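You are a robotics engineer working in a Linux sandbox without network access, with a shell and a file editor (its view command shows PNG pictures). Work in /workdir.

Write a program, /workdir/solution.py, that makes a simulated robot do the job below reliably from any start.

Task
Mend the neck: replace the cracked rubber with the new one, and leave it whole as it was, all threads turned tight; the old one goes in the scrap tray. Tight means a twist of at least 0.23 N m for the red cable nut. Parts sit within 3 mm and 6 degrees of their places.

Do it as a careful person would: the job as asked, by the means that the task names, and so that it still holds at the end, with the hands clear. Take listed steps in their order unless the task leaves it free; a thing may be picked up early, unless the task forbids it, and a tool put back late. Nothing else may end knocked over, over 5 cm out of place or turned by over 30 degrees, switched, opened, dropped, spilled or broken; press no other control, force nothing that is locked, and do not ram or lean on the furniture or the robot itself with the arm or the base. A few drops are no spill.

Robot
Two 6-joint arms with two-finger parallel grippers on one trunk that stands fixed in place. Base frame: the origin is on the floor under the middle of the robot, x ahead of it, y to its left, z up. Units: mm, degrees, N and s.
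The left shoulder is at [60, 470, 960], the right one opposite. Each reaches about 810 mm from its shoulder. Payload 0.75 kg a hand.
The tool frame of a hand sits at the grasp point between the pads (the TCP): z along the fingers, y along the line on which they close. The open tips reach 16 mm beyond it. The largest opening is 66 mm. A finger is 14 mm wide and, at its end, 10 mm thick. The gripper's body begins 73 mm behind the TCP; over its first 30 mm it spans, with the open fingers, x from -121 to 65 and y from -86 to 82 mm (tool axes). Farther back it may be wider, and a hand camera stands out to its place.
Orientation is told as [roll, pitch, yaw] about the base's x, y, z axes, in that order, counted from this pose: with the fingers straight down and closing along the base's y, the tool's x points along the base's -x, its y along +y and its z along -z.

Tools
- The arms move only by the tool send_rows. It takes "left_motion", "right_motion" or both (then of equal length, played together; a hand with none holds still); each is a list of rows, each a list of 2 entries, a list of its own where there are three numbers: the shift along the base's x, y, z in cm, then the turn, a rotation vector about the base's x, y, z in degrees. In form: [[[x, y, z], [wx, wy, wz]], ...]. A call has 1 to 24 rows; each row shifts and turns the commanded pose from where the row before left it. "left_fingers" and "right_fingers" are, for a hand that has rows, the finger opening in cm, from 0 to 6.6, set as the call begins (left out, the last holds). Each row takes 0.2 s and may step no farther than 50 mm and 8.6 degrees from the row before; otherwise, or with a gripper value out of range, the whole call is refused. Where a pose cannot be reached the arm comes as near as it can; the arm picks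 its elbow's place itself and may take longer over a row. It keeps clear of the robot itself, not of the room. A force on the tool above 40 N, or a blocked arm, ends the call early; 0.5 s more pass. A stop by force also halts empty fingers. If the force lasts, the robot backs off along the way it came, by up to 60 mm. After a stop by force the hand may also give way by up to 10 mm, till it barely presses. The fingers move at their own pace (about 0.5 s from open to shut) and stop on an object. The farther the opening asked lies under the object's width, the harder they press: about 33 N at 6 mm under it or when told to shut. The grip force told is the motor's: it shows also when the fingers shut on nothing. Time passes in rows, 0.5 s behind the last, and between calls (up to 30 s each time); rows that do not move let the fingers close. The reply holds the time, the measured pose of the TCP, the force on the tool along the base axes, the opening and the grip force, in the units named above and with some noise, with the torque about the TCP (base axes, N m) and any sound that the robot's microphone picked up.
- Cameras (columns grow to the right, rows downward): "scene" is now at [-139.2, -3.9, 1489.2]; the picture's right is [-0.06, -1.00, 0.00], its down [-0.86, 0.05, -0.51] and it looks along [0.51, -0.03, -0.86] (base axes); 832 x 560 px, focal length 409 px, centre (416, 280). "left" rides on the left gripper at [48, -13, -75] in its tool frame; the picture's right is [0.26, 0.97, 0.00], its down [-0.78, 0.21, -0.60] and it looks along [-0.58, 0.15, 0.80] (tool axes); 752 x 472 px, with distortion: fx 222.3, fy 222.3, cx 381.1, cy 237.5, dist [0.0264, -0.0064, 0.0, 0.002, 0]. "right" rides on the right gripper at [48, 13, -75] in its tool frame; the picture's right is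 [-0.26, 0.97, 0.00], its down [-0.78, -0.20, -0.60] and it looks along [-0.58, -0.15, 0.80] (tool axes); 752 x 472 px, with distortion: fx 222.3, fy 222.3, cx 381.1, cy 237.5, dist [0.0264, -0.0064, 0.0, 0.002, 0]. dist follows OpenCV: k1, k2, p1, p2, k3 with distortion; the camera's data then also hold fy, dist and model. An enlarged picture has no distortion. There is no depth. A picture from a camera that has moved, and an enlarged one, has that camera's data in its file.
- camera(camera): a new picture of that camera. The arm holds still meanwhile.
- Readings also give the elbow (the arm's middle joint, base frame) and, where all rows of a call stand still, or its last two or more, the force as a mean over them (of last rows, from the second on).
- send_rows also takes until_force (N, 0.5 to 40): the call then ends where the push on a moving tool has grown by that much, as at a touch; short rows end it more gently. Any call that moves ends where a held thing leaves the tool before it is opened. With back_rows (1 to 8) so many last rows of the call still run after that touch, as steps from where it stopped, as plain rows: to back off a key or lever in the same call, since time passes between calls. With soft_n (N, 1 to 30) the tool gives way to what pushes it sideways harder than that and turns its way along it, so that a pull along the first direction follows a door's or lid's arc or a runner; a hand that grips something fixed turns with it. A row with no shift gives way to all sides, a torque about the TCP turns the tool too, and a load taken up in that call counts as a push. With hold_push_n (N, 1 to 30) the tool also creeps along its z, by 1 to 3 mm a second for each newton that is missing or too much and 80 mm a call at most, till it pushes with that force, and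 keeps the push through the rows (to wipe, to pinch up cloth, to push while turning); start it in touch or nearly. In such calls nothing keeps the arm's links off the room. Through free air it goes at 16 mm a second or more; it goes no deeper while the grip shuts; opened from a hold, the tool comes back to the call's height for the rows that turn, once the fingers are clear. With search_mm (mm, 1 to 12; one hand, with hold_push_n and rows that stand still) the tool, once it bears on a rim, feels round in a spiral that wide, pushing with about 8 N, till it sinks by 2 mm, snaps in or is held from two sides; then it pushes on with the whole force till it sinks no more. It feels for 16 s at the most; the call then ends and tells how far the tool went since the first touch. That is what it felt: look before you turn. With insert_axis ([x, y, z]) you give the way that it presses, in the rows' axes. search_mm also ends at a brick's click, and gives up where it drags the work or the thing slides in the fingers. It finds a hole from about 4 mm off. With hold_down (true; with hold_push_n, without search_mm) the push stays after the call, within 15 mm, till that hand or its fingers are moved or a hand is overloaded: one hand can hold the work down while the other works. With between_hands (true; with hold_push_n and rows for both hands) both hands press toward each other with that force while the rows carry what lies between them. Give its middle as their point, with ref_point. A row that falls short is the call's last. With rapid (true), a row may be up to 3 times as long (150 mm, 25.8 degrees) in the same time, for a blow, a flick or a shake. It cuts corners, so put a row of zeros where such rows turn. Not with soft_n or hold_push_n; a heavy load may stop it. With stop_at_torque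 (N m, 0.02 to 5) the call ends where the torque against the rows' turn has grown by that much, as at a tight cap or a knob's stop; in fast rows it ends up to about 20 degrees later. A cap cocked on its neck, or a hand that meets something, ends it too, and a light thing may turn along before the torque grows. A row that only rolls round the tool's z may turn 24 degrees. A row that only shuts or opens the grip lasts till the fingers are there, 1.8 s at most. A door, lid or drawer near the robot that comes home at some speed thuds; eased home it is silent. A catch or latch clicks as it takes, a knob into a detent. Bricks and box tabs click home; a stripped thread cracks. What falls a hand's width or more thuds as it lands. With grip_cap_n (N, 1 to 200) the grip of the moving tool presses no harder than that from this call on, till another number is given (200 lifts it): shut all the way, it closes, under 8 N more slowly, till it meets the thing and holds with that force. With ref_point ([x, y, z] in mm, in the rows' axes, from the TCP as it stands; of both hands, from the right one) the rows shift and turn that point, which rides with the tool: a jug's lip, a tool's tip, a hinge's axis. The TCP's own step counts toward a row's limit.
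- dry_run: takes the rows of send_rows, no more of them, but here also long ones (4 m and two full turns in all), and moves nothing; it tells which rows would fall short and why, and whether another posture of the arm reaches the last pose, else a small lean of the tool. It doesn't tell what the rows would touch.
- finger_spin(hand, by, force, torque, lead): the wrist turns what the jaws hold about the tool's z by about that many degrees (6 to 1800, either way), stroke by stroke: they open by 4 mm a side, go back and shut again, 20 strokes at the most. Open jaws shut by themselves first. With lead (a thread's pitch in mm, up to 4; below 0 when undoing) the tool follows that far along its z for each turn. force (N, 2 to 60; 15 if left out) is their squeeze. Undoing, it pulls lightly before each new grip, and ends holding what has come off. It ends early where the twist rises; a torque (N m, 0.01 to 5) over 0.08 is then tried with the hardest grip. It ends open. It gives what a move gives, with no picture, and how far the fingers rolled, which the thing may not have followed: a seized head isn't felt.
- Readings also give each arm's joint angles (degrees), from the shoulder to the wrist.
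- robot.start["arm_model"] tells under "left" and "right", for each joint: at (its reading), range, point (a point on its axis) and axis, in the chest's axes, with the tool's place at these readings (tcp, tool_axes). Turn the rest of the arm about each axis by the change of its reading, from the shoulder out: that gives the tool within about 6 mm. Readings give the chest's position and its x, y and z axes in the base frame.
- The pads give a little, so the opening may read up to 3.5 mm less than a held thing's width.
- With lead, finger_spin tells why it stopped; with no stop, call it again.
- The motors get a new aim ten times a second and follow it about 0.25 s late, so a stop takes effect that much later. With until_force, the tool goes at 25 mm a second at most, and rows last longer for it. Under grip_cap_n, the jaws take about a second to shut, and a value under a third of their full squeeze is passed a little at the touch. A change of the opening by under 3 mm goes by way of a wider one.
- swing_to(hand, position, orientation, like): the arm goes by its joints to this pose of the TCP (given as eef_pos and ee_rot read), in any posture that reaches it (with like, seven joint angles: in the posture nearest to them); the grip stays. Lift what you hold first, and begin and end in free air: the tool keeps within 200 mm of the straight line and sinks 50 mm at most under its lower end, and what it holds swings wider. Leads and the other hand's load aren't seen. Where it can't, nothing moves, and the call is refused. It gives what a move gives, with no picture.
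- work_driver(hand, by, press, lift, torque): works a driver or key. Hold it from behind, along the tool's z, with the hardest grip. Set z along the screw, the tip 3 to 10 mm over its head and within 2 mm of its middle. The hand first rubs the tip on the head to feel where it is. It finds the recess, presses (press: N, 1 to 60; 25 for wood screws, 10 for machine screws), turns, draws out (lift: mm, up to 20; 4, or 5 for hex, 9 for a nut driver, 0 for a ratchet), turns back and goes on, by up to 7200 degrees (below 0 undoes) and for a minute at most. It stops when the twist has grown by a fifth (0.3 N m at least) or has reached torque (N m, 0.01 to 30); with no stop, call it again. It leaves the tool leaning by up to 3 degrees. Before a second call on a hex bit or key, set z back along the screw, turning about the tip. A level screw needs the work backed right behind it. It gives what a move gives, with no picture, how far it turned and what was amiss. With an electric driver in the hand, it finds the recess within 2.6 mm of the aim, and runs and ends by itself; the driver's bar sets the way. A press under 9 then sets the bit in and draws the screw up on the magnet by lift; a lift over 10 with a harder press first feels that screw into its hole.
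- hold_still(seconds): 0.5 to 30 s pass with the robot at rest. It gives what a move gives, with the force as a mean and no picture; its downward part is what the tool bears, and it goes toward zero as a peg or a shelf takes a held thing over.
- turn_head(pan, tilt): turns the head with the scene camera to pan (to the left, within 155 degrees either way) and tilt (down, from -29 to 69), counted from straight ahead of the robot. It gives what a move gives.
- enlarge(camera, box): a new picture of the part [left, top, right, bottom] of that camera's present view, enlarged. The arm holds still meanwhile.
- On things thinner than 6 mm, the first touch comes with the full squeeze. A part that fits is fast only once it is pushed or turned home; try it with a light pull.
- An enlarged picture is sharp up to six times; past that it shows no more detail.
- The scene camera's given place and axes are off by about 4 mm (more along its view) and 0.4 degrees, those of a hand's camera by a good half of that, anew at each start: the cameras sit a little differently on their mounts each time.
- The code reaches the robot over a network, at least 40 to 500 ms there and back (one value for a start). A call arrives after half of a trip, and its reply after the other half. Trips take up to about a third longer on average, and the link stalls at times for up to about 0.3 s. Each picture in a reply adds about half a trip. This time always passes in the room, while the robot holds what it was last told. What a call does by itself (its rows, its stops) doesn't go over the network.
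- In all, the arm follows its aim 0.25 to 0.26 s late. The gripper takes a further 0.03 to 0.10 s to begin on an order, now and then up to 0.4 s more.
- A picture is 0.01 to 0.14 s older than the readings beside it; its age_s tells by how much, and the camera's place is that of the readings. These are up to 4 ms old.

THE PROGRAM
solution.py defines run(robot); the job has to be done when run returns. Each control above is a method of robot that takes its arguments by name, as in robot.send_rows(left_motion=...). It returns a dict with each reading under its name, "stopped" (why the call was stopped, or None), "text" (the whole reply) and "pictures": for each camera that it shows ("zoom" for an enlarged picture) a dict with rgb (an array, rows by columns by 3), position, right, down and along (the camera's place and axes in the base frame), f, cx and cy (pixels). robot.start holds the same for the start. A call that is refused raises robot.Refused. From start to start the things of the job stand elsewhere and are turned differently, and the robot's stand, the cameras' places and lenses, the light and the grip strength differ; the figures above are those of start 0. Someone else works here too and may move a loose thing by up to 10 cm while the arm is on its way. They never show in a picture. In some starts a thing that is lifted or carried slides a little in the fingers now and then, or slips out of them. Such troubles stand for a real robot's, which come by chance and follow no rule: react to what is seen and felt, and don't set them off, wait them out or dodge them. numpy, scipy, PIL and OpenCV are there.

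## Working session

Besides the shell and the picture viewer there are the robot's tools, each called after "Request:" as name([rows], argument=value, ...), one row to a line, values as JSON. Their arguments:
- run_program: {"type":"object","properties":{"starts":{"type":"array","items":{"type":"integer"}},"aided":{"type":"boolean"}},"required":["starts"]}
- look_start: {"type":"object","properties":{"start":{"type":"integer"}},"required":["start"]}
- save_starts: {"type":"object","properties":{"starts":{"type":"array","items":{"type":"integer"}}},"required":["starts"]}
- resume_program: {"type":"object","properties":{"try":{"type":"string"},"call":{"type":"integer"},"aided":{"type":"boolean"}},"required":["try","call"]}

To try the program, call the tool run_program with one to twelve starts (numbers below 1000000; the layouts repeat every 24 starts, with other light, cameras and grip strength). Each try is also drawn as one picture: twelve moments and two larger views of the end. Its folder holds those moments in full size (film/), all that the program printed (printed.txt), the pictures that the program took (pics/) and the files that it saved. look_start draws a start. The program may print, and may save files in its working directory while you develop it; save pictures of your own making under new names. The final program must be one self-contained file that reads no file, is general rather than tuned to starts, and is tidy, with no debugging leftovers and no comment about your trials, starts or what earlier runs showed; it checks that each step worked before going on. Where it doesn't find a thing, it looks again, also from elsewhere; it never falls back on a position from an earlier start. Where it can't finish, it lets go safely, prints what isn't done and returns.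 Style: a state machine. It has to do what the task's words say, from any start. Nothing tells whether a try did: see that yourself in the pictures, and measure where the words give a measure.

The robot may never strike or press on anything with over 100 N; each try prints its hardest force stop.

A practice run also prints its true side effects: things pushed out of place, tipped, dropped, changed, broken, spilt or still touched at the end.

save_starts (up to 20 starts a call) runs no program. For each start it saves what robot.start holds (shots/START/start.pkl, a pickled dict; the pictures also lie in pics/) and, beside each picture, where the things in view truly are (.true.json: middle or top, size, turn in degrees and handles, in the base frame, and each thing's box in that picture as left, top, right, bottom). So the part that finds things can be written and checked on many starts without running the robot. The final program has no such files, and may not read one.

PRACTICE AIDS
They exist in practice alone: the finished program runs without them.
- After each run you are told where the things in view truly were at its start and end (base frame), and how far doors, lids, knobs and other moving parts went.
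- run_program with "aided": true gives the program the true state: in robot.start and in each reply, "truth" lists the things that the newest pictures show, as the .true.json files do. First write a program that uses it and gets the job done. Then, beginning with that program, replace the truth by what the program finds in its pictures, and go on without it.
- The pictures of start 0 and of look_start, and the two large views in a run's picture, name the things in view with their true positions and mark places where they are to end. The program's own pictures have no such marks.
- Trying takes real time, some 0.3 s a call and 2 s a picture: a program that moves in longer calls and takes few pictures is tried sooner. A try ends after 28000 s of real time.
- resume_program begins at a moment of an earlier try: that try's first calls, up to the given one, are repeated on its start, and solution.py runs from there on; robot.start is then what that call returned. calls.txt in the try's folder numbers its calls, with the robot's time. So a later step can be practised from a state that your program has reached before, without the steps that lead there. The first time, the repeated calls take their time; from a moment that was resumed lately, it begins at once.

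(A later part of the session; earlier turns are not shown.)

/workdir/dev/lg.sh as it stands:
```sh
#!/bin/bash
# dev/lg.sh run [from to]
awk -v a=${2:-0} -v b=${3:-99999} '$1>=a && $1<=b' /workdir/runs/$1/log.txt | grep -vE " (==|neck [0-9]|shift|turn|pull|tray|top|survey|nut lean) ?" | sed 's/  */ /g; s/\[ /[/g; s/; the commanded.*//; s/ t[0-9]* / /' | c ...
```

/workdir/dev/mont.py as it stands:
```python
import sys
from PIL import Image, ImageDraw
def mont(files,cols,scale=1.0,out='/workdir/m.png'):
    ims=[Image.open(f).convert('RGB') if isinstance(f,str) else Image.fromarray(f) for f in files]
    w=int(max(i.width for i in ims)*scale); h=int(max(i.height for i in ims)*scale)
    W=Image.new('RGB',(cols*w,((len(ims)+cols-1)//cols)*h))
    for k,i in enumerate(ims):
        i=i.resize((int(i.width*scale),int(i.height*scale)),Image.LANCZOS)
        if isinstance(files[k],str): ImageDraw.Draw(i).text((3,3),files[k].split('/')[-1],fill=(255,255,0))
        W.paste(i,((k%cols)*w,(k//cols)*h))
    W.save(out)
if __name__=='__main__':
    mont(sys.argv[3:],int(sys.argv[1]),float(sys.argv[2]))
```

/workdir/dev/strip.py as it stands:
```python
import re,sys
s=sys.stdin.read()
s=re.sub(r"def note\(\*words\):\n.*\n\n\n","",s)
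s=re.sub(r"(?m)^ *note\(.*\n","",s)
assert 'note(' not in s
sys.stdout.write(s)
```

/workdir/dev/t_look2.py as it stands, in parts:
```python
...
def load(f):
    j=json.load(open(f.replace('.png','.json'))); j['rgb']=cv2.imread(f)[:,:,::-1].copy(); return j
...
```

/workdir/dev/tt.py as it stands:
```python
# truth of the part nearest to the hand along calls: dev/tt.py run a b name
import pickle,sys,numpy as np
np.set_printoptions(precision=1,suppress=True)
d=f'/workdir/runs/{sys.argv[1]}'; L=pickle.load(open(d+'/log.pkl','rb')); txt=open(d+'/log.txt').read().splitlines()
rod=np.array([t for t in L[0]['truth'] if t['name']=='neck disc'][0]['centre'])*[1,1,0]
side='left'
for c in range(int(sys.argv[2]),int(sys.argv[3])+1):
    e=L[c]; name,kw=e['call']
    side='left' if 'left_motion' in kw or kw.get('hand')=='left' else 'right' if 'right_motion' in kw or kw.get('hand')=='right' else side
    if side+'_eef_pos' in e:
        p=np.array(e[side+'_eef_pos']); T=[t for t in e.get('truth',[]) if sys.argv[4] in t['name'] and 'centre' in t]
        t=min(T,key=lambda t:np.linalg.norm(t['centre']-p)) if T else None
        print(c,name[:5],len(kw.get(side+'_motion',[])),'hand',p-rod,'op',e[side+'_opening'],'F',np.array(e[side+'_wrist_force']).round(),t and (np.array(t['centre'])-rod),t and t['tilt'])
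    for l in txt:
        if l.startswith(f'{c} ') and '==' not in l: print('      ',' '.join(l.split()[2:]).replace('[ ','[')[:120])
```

```bash
cd /workdir && dev/lg.sh 028_start221 400 424 | cut -c1-100 | grep -v spot; python3 dev/tt.py 028_start221 408 417 bushing | grep hand | cut -c1-110; python3 - <<'E'
import pickle,glob
d='/workdir/runs/028_start221'
L=pickle.load(open(d+'/log.pkl','rb'))
files=dict(zip([i for i,e in enumerate(L) if e['call'][0]=='enlarge'],sorted(glob.glob(d+'/pics/*_zoom.png'))))
k=[c for c in files if 340<=c<=422]; print(k)
print(L[415]['left_ee_rot'],L[415]['left_wrist_force'],L[415]['left_ft_torque'],L[415]['left_joint angles'],L[415]['text'][:200])
import os
sel=[c for c in k if c>=405][:2]+[c for c in k if c>=352][:1]+[c for c in k if c>=371][:1]
os.system('python3 dev/mont.py 2 0.8 '+' '.join(files[c] for c in sel))
E
```

```text
400 fetch bushing [457.5 141.7 888.7] [19.4 -52.9 8.4] left (-10, -30) 158.25
406 fit [453.8 141.6 888.8] 0.26
406 loose [448.3 142.6 885.1] [-52.3 -22.5 2.4] [1.71]
408 fit [437.1 109.3 758.9] 0.33
408 loose [430.5 115.2 766.5] [57. 0.7 -0.4] [2.72]
409 fit [437.2 131.6 759. ] 0.28
409 loose [430.4 131.9 767.4] [57. 0.4 -0.4] [2.78]
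410 fit [437. 145.7 759.2] 0.27
410 loose [430.4 145.4 768.7] [57. 0.2 -0.4] [2.82]
410 fetch bushing [430.4 145.4 768.7] [-57. -0.2 0.4] left (46, 60) 267.91
415 Setback in fetch: stopped in row 7 (left hand): the force on the tool passed its limit at 47 N (
418 fetch bushing [430.4 145.4 768.7] [-57. -0.2 0.4] left (46, 60) 267.91
422 Setback in fetch: stopped in row 7 (left hand): the force on the tool passed its limit at 52 N (
411 swing 0 hand [-17.5  13.1 946.6] op 35.9 F [-5.  3. -0.] [-572.  189.    7.] 0
412 send_ 24 hand [-50.5  31.3 933.7] op 35.9 F [0. 2. 0.] [-572.  189.    7.] 0
413 send_ 4 hand [-51.3  32.1 933.5] op 35.9 F [-2.  1. -2.] [-572.  189.    7.] 0
414 send_ 1 hand [-51.3  31.9 933.7] op 35.9 F [-0.  2. -1.] [-572.  189.    7.] 0
415 send_ 9 hand [-48.1  26.6 861.4] op 35.9 F [ 2. -0. -2.] [-572.  189.    7.] 0
       Setback in fetch: stopped in row 7 (left hand): the force on the tool passed its limit at 47 N (the rea
416 send_ 1 hand [-49.   25.9 862.4] op 35.9 F [ 1. -0. -3.] [-572.  189.    7.] 0
417 swing 0 hand [-49.3  25.7 862.4] op 35.9 F [-0.  1.  0.] [-572.  189.    7.] 0
[343, 344, 345, 346, 347, 352, 353, 354, 355, 356, 362, 363, 364, 365, 366, 371, 372, 373, 374, 375, 382, 383, 384, 385, 386, 394, 395, 396, 397, 398, 406, 407, 408, 409, 410]
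[-5.1, -44.4, 28.0] [1.7, -0.5, -2.2] [-0.1, 0.07, -0.08] [56.4, 31.1, 0.0, 96.4, -55.5, 56.1, 116.4] t: 923.3
left_eef_pos: [436.9, 149.6, 861.4]
left_ee_rot: [-5.1, -44.4, 28.0]
left_wrist_force: [1.7, -0.5, -2.2]
left_ft_torque: [-0.1, 0.07, -0.08]
left_opening: 35.9
left_grasp_force: 0.3
left_join
```

View /workdir/m.png

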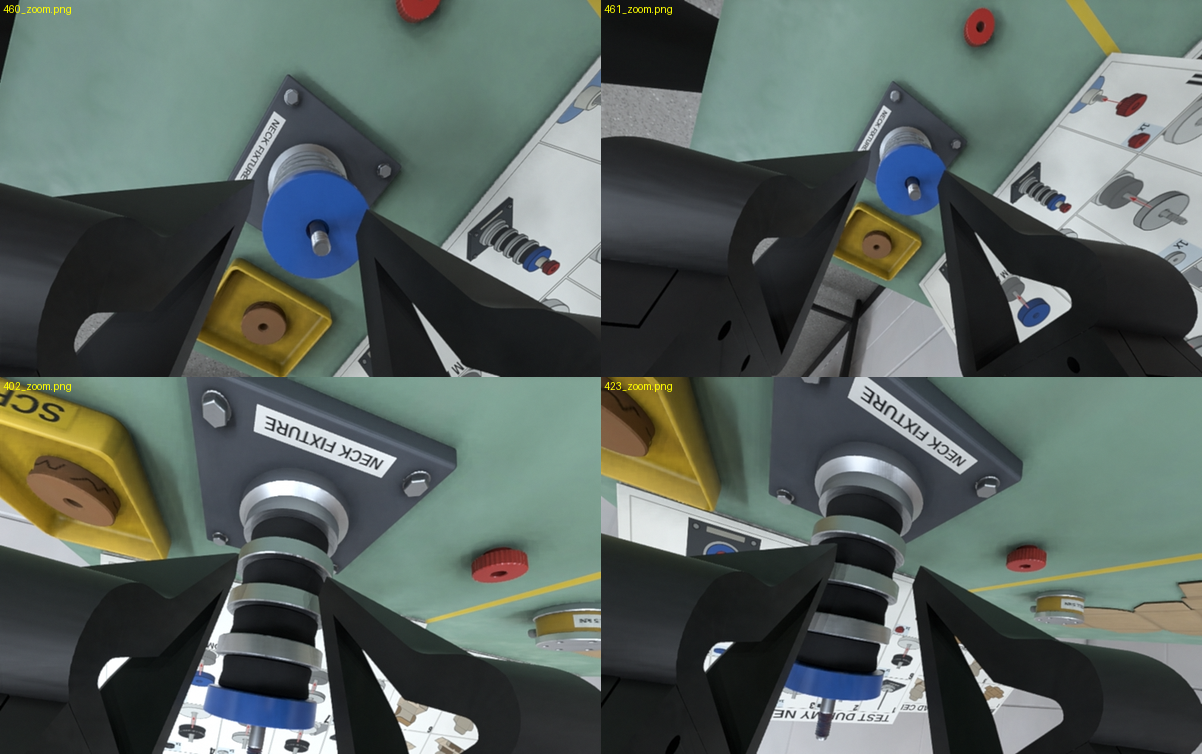

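```bash
cd /workdir && cat > dev/phantoms.py <<'E'
import pickle,sys,glob,re,numpy as np
from collections import defaultdict
def vec(s): return np.array([float(x) for x in s.split()])
real,fake=[],[]
for r in sys.argv[1:]:
  for d in sorted(glob.glob(f'/workdir/runs/{r}_start*')):
    L=pickle.load(open(d+'/log.pkl','rb')); txt=open(d+'/log.txt').read().splitlines()
    rod=np.array([t for t in L[0]['truth'] if t['name']=='neck disc'][0]['centre'])*[1,1,0]
    o=vec([l for l in txt if 'survey [' in l][0].split('[')[1].split(']')[0])
    for i,l in enumerate(txt):
        if l.split()[2:3]==['spot'] and i+2<len(txt) and ' loose ' in txt[i+2]:
            name=l.split('spot ')[1].split(' [')[0]; score=float(l.split(']')[1]); c=int(txt[i+2].split()[0])
            m=vec(txt[i+2].split('[')[1].split(']')[0]); rating=max(float(x) for x in txt[i+2].split('[')[3].split(']')[0].split(','))
            T=[t for e in L[max(c-3,0):c+1] for t in e.get('truth') or [] if name in t['name'] and 'centre' in t and (name!='rubber' or 'cracked' not in t['name'])]
            T=[t for t in T if np.linalg.norm((t['centre']-rod)[:2])>3 and np.linalg.norm((t['centre']-rod-m+o)[:2])<22]
            cam='H' if L[c]['call'][1]['camera']=='scene' else 'h'
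            (real if T else fake).append((name,cam,score,rating,T[0]['tilt'] if T else None,d[-3:],(m-o).round()))
seen=set()
print('real',len(real))
for q in sorted(real,key=lambda q:q[2]):
    k=(q[5],q[0],q[1],round(q[6][0]/20),round(q[6][1]/20))
    if k not in seen and (q[2]<0.7 or q[3]<2.9): seen.add(k); print('  ',*q)
print('fake',len(fake))
by=defaultdict(list)
for q in fake:
    if q[3]>2.3: by[q[0],q[1],q[5],round(q[6][0]/60),round(q[6][1]/60)].append(q)
for k,v in sorted(by.items(),key=lambda kv:-max(q[2] for q in kv[1])): print('  ',k[:3],len(v),max(q[2] for q in v),max(q[3] for q in v),v[0][6])
E
python3 dev/phantoms.py 027 028 | sed 's/  */ /g; s/\[ /[/g'
```

```text
real 44
 rubber H 0.32 1.7 90 213 [-229. -74. 768.]
 rubber H 0.39 1.64 90 213 [-230. -74. 770.]
 rubber h 0.44 2.43 90 213 [-225. -74. 764.]
 bushing H 0.57 3.68 0 214 [-32. 45. 760.]
 head plate h 0.66 2.74 166 221 [24. 84. 751.]
 cracked rubber h 0.7 2.73 145 218 [25. -62. 760.]
 cable nut h 0.74 2.36 90 215 [89. 145. 756.]
fake 280
 ('bushing', 'h', '214') 5 0.65 2.64 [156. 18. 758.]
 ('cracked rubber', 'h', '217') 2 0.55 2.68 [-96. 640. 763.]
 ('cracked rubber', 'h', '217') 2 0.48 2.37 [-141. 693. 768.]
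 ('bushing', 'h', '221') 5 0.47 2.79 [0. -13. 887.]
 ('bushing', 'h', '214') 1 0.45 2.93 [21. 330. 750.]
 ('cracked rubber', 'h', '217') 2 0.43 2.37 [199. 210. 763.]
 ('bushing', 'h', '214') 2 0.4 2.58 [78. -234. 758.]
 ('bushing', 'h', '221') 10 0.38 2.82 [-49. 19. 766.]
 ('cracked rubber', 'h', '217') 5 0.37 2.51 [-116. 275. 761.]
 ('bushing', 'H', '221') 2 0.37 2.41 [20. 9. 887.]
 ('rubber', 'h', '213') 4 0.36 2.46 [9. -268. 763.]
 ('bushing', 'H', '214') 5 0.36 2.65 [30. 10. 886.]
 ('rubber', 'h', '213') 1 0.35 2.34 [4. -349. 762.]
 ('cracked rubber', 'h', '217') 1 0.35 2.35 [-92. 260. 772.]
 ('cracked rubber', 'h', '217') 1 0.35 2.41 [73. 386. 767.]
 ('rubber', 'h', '213') 3 0.34 2.46 [36. -135. 768.]
 ('rubber', 'h', '213') 4 0.32 2.51 [-152. -134. 765.]
 ('rubber', 'h', '213') 1 0.31 2.85 [-83. -373. 760.]
 ('cracked rubber', 'h', '217') 1 0.31 2.34 [199. 209. 764.]
 ('bushing', 'h', '212') 1 0.3 2.43 [-81. -233. 761.]
 ('rubber', 'H', '213') 5 0.3 2.68 [122. 650. 765.]
 ('rubber', 'h', '213') 3 0.3 2.6 [-90. -243. 763.]
 ('rubber', 'h', '213') 1 0.3 2.33 [-107. -296. 760.]
 ('bushing', 'H', '214') 1 0.3 2.8 [161. 16. 753.]
 ('bushing', 'H', '221') 1 0.3 3.28 [146. 62. 753.]
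 ('rubber', 'h', '213') 5 0.28 2.52 [-67. -244. 763.]
 ('bushing', 'h', '214') 1 0.28 2.52 [-47. 8. 768.]
 ('bushing', 'h', '221') 1 0.28 2.56 [42. 18. 897.]
 ('bushing', 'H', '214') 3 0.27 2.75 [149. 696. 752.]
 ('rubber', 'H', '213') 5 0.26 2.65 [140. 530. 764.]
 ('bushing', 'H', '221') 1 0.26 3.35 [11. 34. 886.]
 ('bushing', 'H', '214') 7 0.24 2.61 [147. 206. 752.]
 ('bushing', 'H', '214') 2 0.24 3.66 [213. 344. 752.]
 ('bushing', 'h', '214') 2 0.24 2.69 [213. 348. 753.]
 ('bushing', 'H', '214') 1 0.23 3.66 [212. 320. 752.]
 ('cracked rubber', 'h', '218') 1 0.23 2.45 [-10. -46. 849.]
 ('rubber', 'H', '213') 5 0.22 3.09 [-50. -240. 764.]
 ('rubber', 'h', '213') 1 0.22 2.35 [-216. -305. 763.]
 ('rubber', 'h', '213') 1 0.22 2.52 [116. -454. 765.]
 ('bushing', 'H', '214') 2 0.21 2.59 [174. -204. 752.]
 ('cracked rubber', 'H', '217') 1 0.21 2.32 [-112. 291. 765.]
 ('cracked rubber', 'h', '218') 1 0.21 2.93 [8. 26. 846.]
 ('rubber', 'h', '213') 1 0.2 2.63 [-158. -355. 760.]
 ('cracked rubber', 'h', '217') 1 0.2 2.49 [235. 294. 770.]
```

```bash
cd /workdir && ls && cat mk.sh && wc -l src/*.py
```

```text
__pycache__
dev
held
m.png
m2.png
m_scene.png
mk.sh
moves.pkl
neck
pics
runs
shots
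solution.py
src
start0
tumble
#!/bin/bash
# ./mk.sh final | ./mk.sh [extra files]
cd /workdir
if [ "$1" = final ]; then cat src/p*.py | python3 dev/strip.py > solution.py; else cat src/p*.py "$@" dev/hook.py > solution.py; fi
python3 -m py_compile solution.py
  133 src/p1.py
  459 src/p2.py
  343 src/p3.py
  271 src/p4.py
  633 src/p5.py
 1839 total
```

```bash
cd /workdir && cat src/p1.py src/p4.py
```

```text
"""Replace the cracked rubber of the dummy neck and tighten the cable nut again."""
import contextlib
import copy
import functools
import itertools
from collections import Counter, namedtuple

import cv2
import numpy as np
from scipy.spatial.transform import Rotation

# ---------------------------------------------------------------- the things (mm)

UP = np.array([0.0, 0.0, 1.0])
TABLE = 740.0
PLATE_TOP = 752.0
FIRST_SEAT = 772.0
ROD_TIP = 902.0
ROD_RADIUS = 4.0
PITCH = 1.25
BORE = 4.45

Part = namedtuple('Part', 'name colour radius height chamfer mouth')
RUBBER = Part('rubber', 'black', 24.0, 16.0, 0.75, 6.0)
CRACKED = Part('cracked rubber', 'brown', 24.0, 16.0, 0.75, 6.0)
DISC = Part('neck disc', 'metal', 28.5, 9.0, 0.2, 6.0)
HEAD = Part('head plate', 'blue', 28.5, 12.0, 0.4, 6.0)
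BUSHING = Part('bushing', 'white', 11.0, 14.0, 0.4, 6.0)
NUT = Part('cable nut', 'red', 14.9, 17.0, 0.7, 4.9)
NUT_COLLAR, COLLAR_RADIUS, COLLAR_MOUTH = 6.5, 8.6, 5.4
WHOLE_NECK = [RUBBER, DISC, RUBBER, DISC, RUBBER, DISC, RUBBER, HEAD, BUSHING, NUT]

TRAY_HALF = np.array([50.0, 60.0])
TRAY_FLOOR, TRAY_TOP = 744.0, 765.0

# Usual colour of each surface, then how much its brightness and its hue vary.
COLOURS = dict(mat=((113, 138, 122), 0.25, 0.045), plate=((68, 68, 76), 0.14, 0.045),
               metal=((150, 150, 150), 0.3, 0.045), white=((185, 183, 180), 0.2, 0.045),
               black=((32, 32, 33), 0.16, 0.045), blue=((40, 75, 150), 0.3, 0.12),
               red=((150, 45, 40), 0.3, 0.12), brown=((100, 76, 46), 0.25, 0.1),
               yellow=((158, 135, 40), 0.3, 0.12))

Solid = namedtuple('Solid', 'base axis radius height colour')


def unit(v):
    return v / np.linalg.norm(v, axis=-1, keepdims=True)


def turn(vector):
    return Rotation.from_rotvec(vector).as_matrix()


def turn_vector(matrix):
    return Rotation.from_matrix(matrix).as_rotvec()


def about_z(degrees):
    return turn(UP * np.radians(degrees))


def collar(part):
    return NUT_COLLAR if part is NUT else 0.0


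def middle_height(part):
    """How far the middle of a part's widest piece lies above its underside."""
    return (part.height + collar(part)) / 2


def depth_below(part, rise):
    """How far a part reaches down from that middle, where its axis has this upward component."""
    level = np.sqrt(np.maximum(1 - rise ** 2, 0))
    rim = part.radius * level + (part.height - middle_height(part)) * np.abs(rise)
    return np.maximum(rim, COLLAR_RADIUS * level + middle_height(part) * rise)


def solids_of(part, middle, axis=UP):
    """The cylinders that make up a part."""
    base, low = middle - middle_height(part) * axis, part.chamfer + collar(part)
    solids = [Solid(base + low * axis, axis, part.radius, part.height - part.chamfer - low, part.colour)]
    if part is NUT:
        solids.append(Solid(base, axis, COLLAR_RADIUS, NUT_COLLAR, part.colour))
    return solids


def seat(level):
    """Height at which the part of that level rests, counted from the bottom of the neck."""
    return FIRST_SEAT + sum(part.height for part in WHOLE_NECK[:level])


class Fixture:
    """The base plate with its rod, the parts that are on the rod, and how far the nut is above its seat."""

    def __init__(self, xy, yaw, parts):
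        self.origin = np.array([xy[0], xy[1], 0.0])
        self.axes = about_z(yaw)
        self.parts, self.nut_slack = list(parts), 0.0

    def at(self, height):
        return self.origin + height * UP

    def place(self, level):
        """Where the part of that level has its middle."""
        part = WHOLE_NECK[level]
        return self.at(seat(level) + middle_height(part) + (self.nut_slack if part is NUT else 0))

    def solids(self):
        solids = [Solid(self.at(759.0), UP, 34.1, 0.8, 'metal'), Solid(self.at(760.0), UP, 29.0, 12.0, 'metal')]
        for level, part in enumerate(self.parts):
            solids += solids_of(part, self.place(level))
        top = seat(len(self.parts))
        if top < ROD_TIP - 10:
            solids.append(Solid(self.at(top), UP, ROD_RADIUS, ROD_TIP - 4 - top, 'metal'))
        return solids

    def plate_edges(self, eye):
        """Outline of the base plate and of its label."""
        groups = []
        for quarter in range(4):
            out, along = (self.axes @ about_z(90 * quarter)).T[:2]
            near = (eye - self.origin) @ out > 60
            middle = self.at(TABLE) + 59.4 * out if near else self.at(750.1) + 60.2 * out
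            groups.append((*segment(middle - 55 * along, middle + 55 * along, out, 30), 'plate'))
        corners = np.array([[-54.7, -32.2, 0], [-43.6, -32.2, 0], [-43.6, 32.2, 0], [-54.7, 32.2, 0]])
        corners = self.at(PLATE_TOP) + corners @ self.axes.T
        for a, b, count in zip(corners, np.roll(corners, -1, 0), (5, 20, 5, 20)):
            groups.append((*segment(a, b, np.cross(unit(b - a), UP), count), 'white'))
        return groups

    def on_plate(self, points):
        return np.abs((points - self.origin) @ self.axes)[:, :2].max(1) < 60


# ---------------------------------------------------------------- the bench

STAND_FRONT, STAND_TOP = 200.0, 840.0
PAD_MIDDLE = 3.6
LEANS = (12, 17, 22, 28, 34, 40, 46)
BACK_LEANS = (-28, -20, -10, 0)
MOST_LEAN = 50
FLAT = 0.99
LIKELY_SCORE, SURE_SCORE = 0.2, 0.65
LIKELY_RATING, FAIR_RATING, SURE_RATING = 2.0, 2.3, 2.8

Grip = namedtuple('Grip', 'arm lean yaw')

HAND = np.vstack([box_points((-40, 40), (-86, 86), [-73, -110]), box_points((-121, 65), (-35, 35), [-73, -135]),
                  box_points((-45, 45), (-45, 45), [-160, -200, -240])])


def flat_distance(a, b):
    return np.linalg.norm((a - b)[..., :2], axis=-1)


def box_distance(points, middle, axes, half):
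    outside = np.abs((points - middle) @ axes)[..., :2] - half
    return np.linalg.norm(np.maximum(outside, 0), axis=-1) + np.minimum(outside.max(-1), 0)


def opening_for(part):
    return min(2 * part.radius + 14, FULL_OPENING)


@functools.cache
def open_fingers(part):
    return np.vstack([finger_corners(opening_for(part), side, z) for side in (1, -1) for z in (TIP, 0, -20, -45)])


def resting_on(part, place):
    """The middle of a part that stands upright on a place."""
    return place + middle_height(part) * UP


def grip_pose(grip, part, middle, rise=1.0, on_pad=PAD_MIDDLE):
    """The hand's pose that has a part's rim between the pads, the tips just above what it rests on.

    rise is the upward component of the part's axis; a part on its side is gripped just past its middle.
    """
    lean, axes = np.radians(grip.lean), grip.arm.facing(middle, grip.lean, grip.yaw)
    if abs(rise) < 0.8:
        return Pose(middle - axes @ [on_pad, 0, TIP - 6], axes)
    depth = depth_below(part, np.sign(rise))
    spare = (1.5 if depth < 5.5 else 2.5) + 5 * abs(np.sin(lean))
    return Pose(middle + spare / 2 * UP - axes @ [on_pad, 0, TIP - (depth - spare / 2) / np.cos(lean)], axes)


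def upright_lean(part, axis):
    """The hand's lean at which a part stands upright that has this axis in the tool frame."""
    period = 360 if part is NUT else 180
    return (np.degrees(np.arctan2(-axis[0], -axis[2])) + 50) % period - 50


def best_of(sightings):
    """The first sure sighting, or else the best one."""
    best = Sighting(0.0, None, UP)
    for sighting in sightings:
        if sighting.rating > best.rating:
            best = sighting
        if best.rating > SURE_RATING:
            break
    return best


class Item:
    """One single part: its level on the rod, and how it was last seen to lie if it is off the rod.

    It is astray as long as it is not known to lie flat on the mat.
    """

    def __init__(self, part, level):
        self.part, self.level = part, level
        self.middle, self.axis, self.astray = None, UP, False
        self.mistaken = []

    def lose(self):
        self.middle, self.axis, self.astray = None, UP, True


class Bench:
    """What is known of the table, and the grips and places that follow from it."""

    def __init__(self, arms, fixture, overview, first_view):
        self.arms, self.fixture, self.overview = arms, fixture, overview
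        self.first_view = first_view.without_solids(fixture.solids())
        self.items = [Item(part, level) for level, part in enumerate(WHOLE_NECK)]
        self.scrap = Item(CRACKED, fixture.parts.index(CRACKED))
        self.new = self.items[self.scrap.level]
        self.tray, self.tray_in_sight, self.spoiled = None, False, []
        origin = fixture.origin
        places = grid(origin, 400, 10) + TABLE * UP
        self.lookalikes = places[spot_part(overview.without_solids(fixture.solids()), DISC, places) > 0.4, 0]
        ys, xs = origin[1] + np.arange(-300, 301, 20), origin[0] + np.arange(60, 400, 4)
        cells = np.stack(np.broadcast_arrays(xs, ys[:, None], TABLE), -1)
        ends = np.where(overview.share(cells[:, :, None], 'mat') > 0, xs, 0).max(1)
        ends = np.array([ends[max(k - 2, 0):k + 3].max() for k in range(len(ends))])
        self.far_edge = ys, np.where(ends > 0, ends, xs[-1])
        self.look_for_tray(overview, origin, 400)
        self.new.lose()

    def loose_items(self, but=None):
        return [item for item in self.items + [self.scrap] if item.middle is not None and item is not but]

    def inside_tray(self, points):
        """How far points are within the tray's walls."""
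        return -box_distance(points, *self.tray, TRAY_HALF) if self.tray else np.full(points.shape[:-1], -1e3)

    def floor(self, points):
        """The height of what a part would rest on at these points."""
        floor = np.where(self.inside_tray(points) > 0, TRAY_FLOOR, TABLE)
        floor = np.where(box_distance(points, self.fixture.origin, self.fixture.axes, 60) < 0, PLATE_TOP, floor)
        for solid in self.fixture.solids():
            floor = np.where(flat_distance(points, solid.base) < solid.radius, solid.base[2] + solid.height, floor)
        return floor

    def distance(self, points, but=None):
        """How far points are beside or above the things that are known to stand on the table."""
        things = [(box_distance(points, self.fixture.origin, self.fixture.axes, 60), PLATE_TOP),
                  (np.abs(self.inside_tray(points) - 1) - 1, TRAY_TOP)]
        things += [(flat_distance(points, s.base) - s.radius, s.base[2] + s.height) for s in self.fixture.solids()]
        things += [(flat_distance(points, item.middle) - item.part.radius, 2 * item.middle[2] - TABLE)
                   for item in self.loose_items(but)]
        things += [(flat_distance(points, place) - 20, TABLE + 40) for place in self.lookalikes[::3]]
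        return np.min([np.maximum(beside, points[..., 2] - top) for beside, top in things], 0)

    def finger_room(self, pose, item):
        return self.distance(pose.point + open_fingers(item.part) @ pose.axes.T, item).min()

    def workable(self, arm, pose, item):
        """Whether the arm reaches a pose round an item, clear of the table, the things on it and its own stand."""
        if not arm.reaches(pose):
            return False
        points = pose.point + HAND @ pose.axes.T
        x, y, z = points.T
        stand = np.maximum(x - STAND_FRONT, z - STAND_TOP)
        wall = np.interp(y, *self.far_edge) + 0.4 * (z - TABLE) - x
        return (min(stand.min(), wall.min(), z.min() - TABLE + 4) > 12 and self.distance(points, item).min() > 12
                and self.finger_room(pose, item) > -3)

    def reaches_rod(self, grip, part):
        return grip.arm.reaches(grip_pose(grip._replace(yaw=0), part, resting_on(part, self.fixture.at(ROD_TIP - 15))))

    def scrap_place(self):
        return resting_on(CRACKED, self.tray.point + TRAY_FLOOR * UP)

    def scrap_grip(self, arm):
        """The most upright way in which that arm reaches into the tray, if any."""
        grips = (Grip(arm, lean, yaw) for lean in LEANS[:5] for yaw in (0, -20, 20, -40, 40))
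        return next((grip for grip in grips
                     if self.workable(arm, grip_pose(grip, CRACKED, self.scrap_place()), self.scrap)), None)

    def delivers(self, item, arm, lean):
        """Whether an item that stands upright in that hand at that lean can go straight to where it belongs."""
        if item is self.scrap:
            way = self.scrap_grip(arm)
            return way is not None and abs(way.lean - lean) < 25
        return -5 < lean < LEANS[2] + 4 and self.reaches_rod(Grip(arm, lean, 0), item.part)

    def grips(self, item, in_use):
        """The ways to pick up a loose item, each with its cost.

        A part that has toppled is gripped so that leaning the hand over tips it toward upright.
        """
        costs, delivers = {}, functools.cache(self.delivers)
        for grip in itertools.starmap(Grip, itertools.product(self.arms, BACK_LEANS + LEANS, range(-165, 166, 15))):
            pose = grip_pose(grip, item.part, item.middle, item.axis[2])
            axis = item.axis @ pose.axes
            if abs(axis[1]) < 0.35 and self.workable(grip.arm, pose, item):
                lean = round(upright_lean(item.part, axis))
                awkward = abs(lean - LEANS[0]) + 2 * abs(lean - np.clip(lean, LEANS[0], MOST_LEAN)) + 0.12 * abs(grip.yaw)
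                unsafe = 100 * abs(axis[1]) + 6 * max(10 - self.finger_room(pose, item), 0)
                costs[grip] = awkward + unsafe + 30 * (not delivers(item, grip.arm, lean)) + 4 * (grip.arm is not in_use)
        return costs

    def free_spot(self, item, arm, lean):
        """A clear place on the mat that the arm reaches at that lean and from which the item can be delivered.

        Gives the item's middle there and the hand's pose, or None.
        """
        part, need = item.part, item.part.radius + 22
        places = grid(self.fixture.origin, 300, 10) + TABLE * UP
        clear = self.overview.share(places + ring(np.linspace(8, need - 8, 4), 0, 16), 'mat') > 0.97
        places = places[clear & (self.overview.in_sight(places + ring([need], 0)) == 1), 0]
        for spoiled in self.spoiled:
            places = places[flat_distance(places, spoiled) > 50]
        room = np.minimum(self.distance(places, item), -self.inside_tray(places))
        places, room = resting_on(part, places[room > need]), room[room > need]
        reach = flat_distance(places, arm.chain.shoulder)
        cost = np.abs(flat_distance(places, self.fixture.origin) - 150) + 0.3 * np.maximum(reach - 520, 0) + 0.3 * room
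        ways = [(price + 0.5 * abs(yaw), k, yaw) for k, price in enumerate(cost) for yaw in (0, -30, 30, -55, 55, -80, 80)]
        onward = [(hand, slant) for slant in LEANS[:3] for hand in self.arms if self.delivers(item, hand, slant)]
        for _, k, yaw in sorted(ways):
            pose = grip_pose(Grip(arm, lean, yaw), part, places[k])
            if self.workable(arm, pose, item) and any(
                    self.workable(hand, grip_pose(Grip(hand, slant, twist), part, places[k]), item)
                    for hand, slant in onward for twist in (0, -30, 30)):
                return places[k], pose
        return None

    def grip_on_rod(self, item, in_use):
        """A grip that takes the item off the rod and on to the tray or to a free place."""
        grips = [Grip(arm, lean, 0) for lean in LEANS[:3] for arm in self.arms]
        grips = [grip for grip in grips if self.reaches_rod(grip, item.part)]
        grips.sort(key=lambda grip: grip.lean + 8 * (grip.arm is not in_use))
        direct = (grip for grip in grips if item is self.scrap and self.delivers(item, grip.arm, grip.lean))
        by_mat = (grip for grip in grips if self.free_spot(item, grip.arm, grip.lean))
        return next(itertools.chain(direct, by_mat), None)

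    def look_for_tray(self, view, centre, half):
        middle, yaw, score = spot_tray(view, centre, half)
        note('tray', middle, yaw, score)
        self.tray_in_sight = score > 0.6
        if self.tray_in_sight:
            self.tray = Pose(middle, about_z(yaw))
        return self.tray_in_sight

    def candidates(self, view, item, centre, half):
        """The likeliest middles of a loose item round a place, with their scores.

        What is known to be something else is left out, and a place that had its colour from the start counts less.
        """
        part, origin = item.part, self.fixture.origin
        places = grid(centre, half, 3)[:, 0]
        places = places[(places[:, 0] > STAND_FRONT) & (places[:, 0] < np.interp(places[:, 1], *self.far_edge) + 10)]
        places[:, 2] = self.floor(places)
        taken = [(origin, np.where(places[:, 2] > FIRST_SEAT, part.radius + ROD_RADIUS, 0.6 * part.radius + DISC.radius))]
        taken += [(place, part.radius + 15) for place in item.mistaken]
        taken += [(other.middle, 30) for other in self.loose_items(item) if other.part.colour in alike(part.colour)]
        taken += [(place, 40) for place in self.lookalikes if part.colour in alike('metal')]
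        places = places[np.all([flat_distance(places, place) > radius for place, radius in taken], 0)]
        aloft, places = places[:, 2] > FIRST_SEAT, places[:, None]
        scores = spot_part(view.without_solids(self.fixture.solids()), part, places)
        scores[aloft] = spot_part(view, part, places[aloft])
        if item is not self.new:
            scores *= 1 - 0.7 * self.first_view.share(places + top_face(part), part.colour)
        scores *= 1 - 0.1 * flat_distance(places[:, 0], centre) / half
        for _ in range(3):
            if scores.max(initial=0) > LIKELY_SCORE:
                place, score = best_place(scores, places)
                note('spot', part.name, place, score)
                yield resting_on(part, place), score
                scores[flat_distance(places[:, 0], place) < 1.3 * part.radius] = 0

    def measure(self, view, item, near):
        """The sighting of a loose item at a place where it may be."""
        part, floor = item.part, self.floor(near)
        if floor <= FIRST_SEAT:
            view = view.without_solids(self.fixture.solids())
            floor = self.floor(near + ring([0.7 * part.radius], 0)).min()
        middle, share = fit_part(view, part, near, [5, 5, 2, 1, 1, 0.1], (14, 9, 5, 3, 2), self.fixture)
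        note('fit', middle, share)
        if share > 0.6 and not item.astray and part is not NUT:
            return Sighting(np.inf, middle, UP)
        fits = [fit_loose(view, part, near, floor, collar_up) for collar_up in {False, part is NUT}]
        rating, loose, axis = max(fits, key=lambda fit: fit.rating)
        note('loose', loose, axis * 57, [round(float(fit.rating), 2) for fit in fits])
        axis = axis if part is NUT else axis * np.sign(axis[2])
        axis = np.sign(axis[2]) * UP if abs(axis[2]) > FLAT else axis
        agrees = share > 0.6 and axis[2] > FLAT and np.linalg.norm(middle - loose) < 4
        return Sighting(rating, middle if agrees else loose, axis)

    def record(self, item, sighting):
        item.middle, item.axis = sighting.middle, sighting.axis
        item.astray = bool(item.axis[2] < FLAT or self.floor(item.middle) > TABLE)
```

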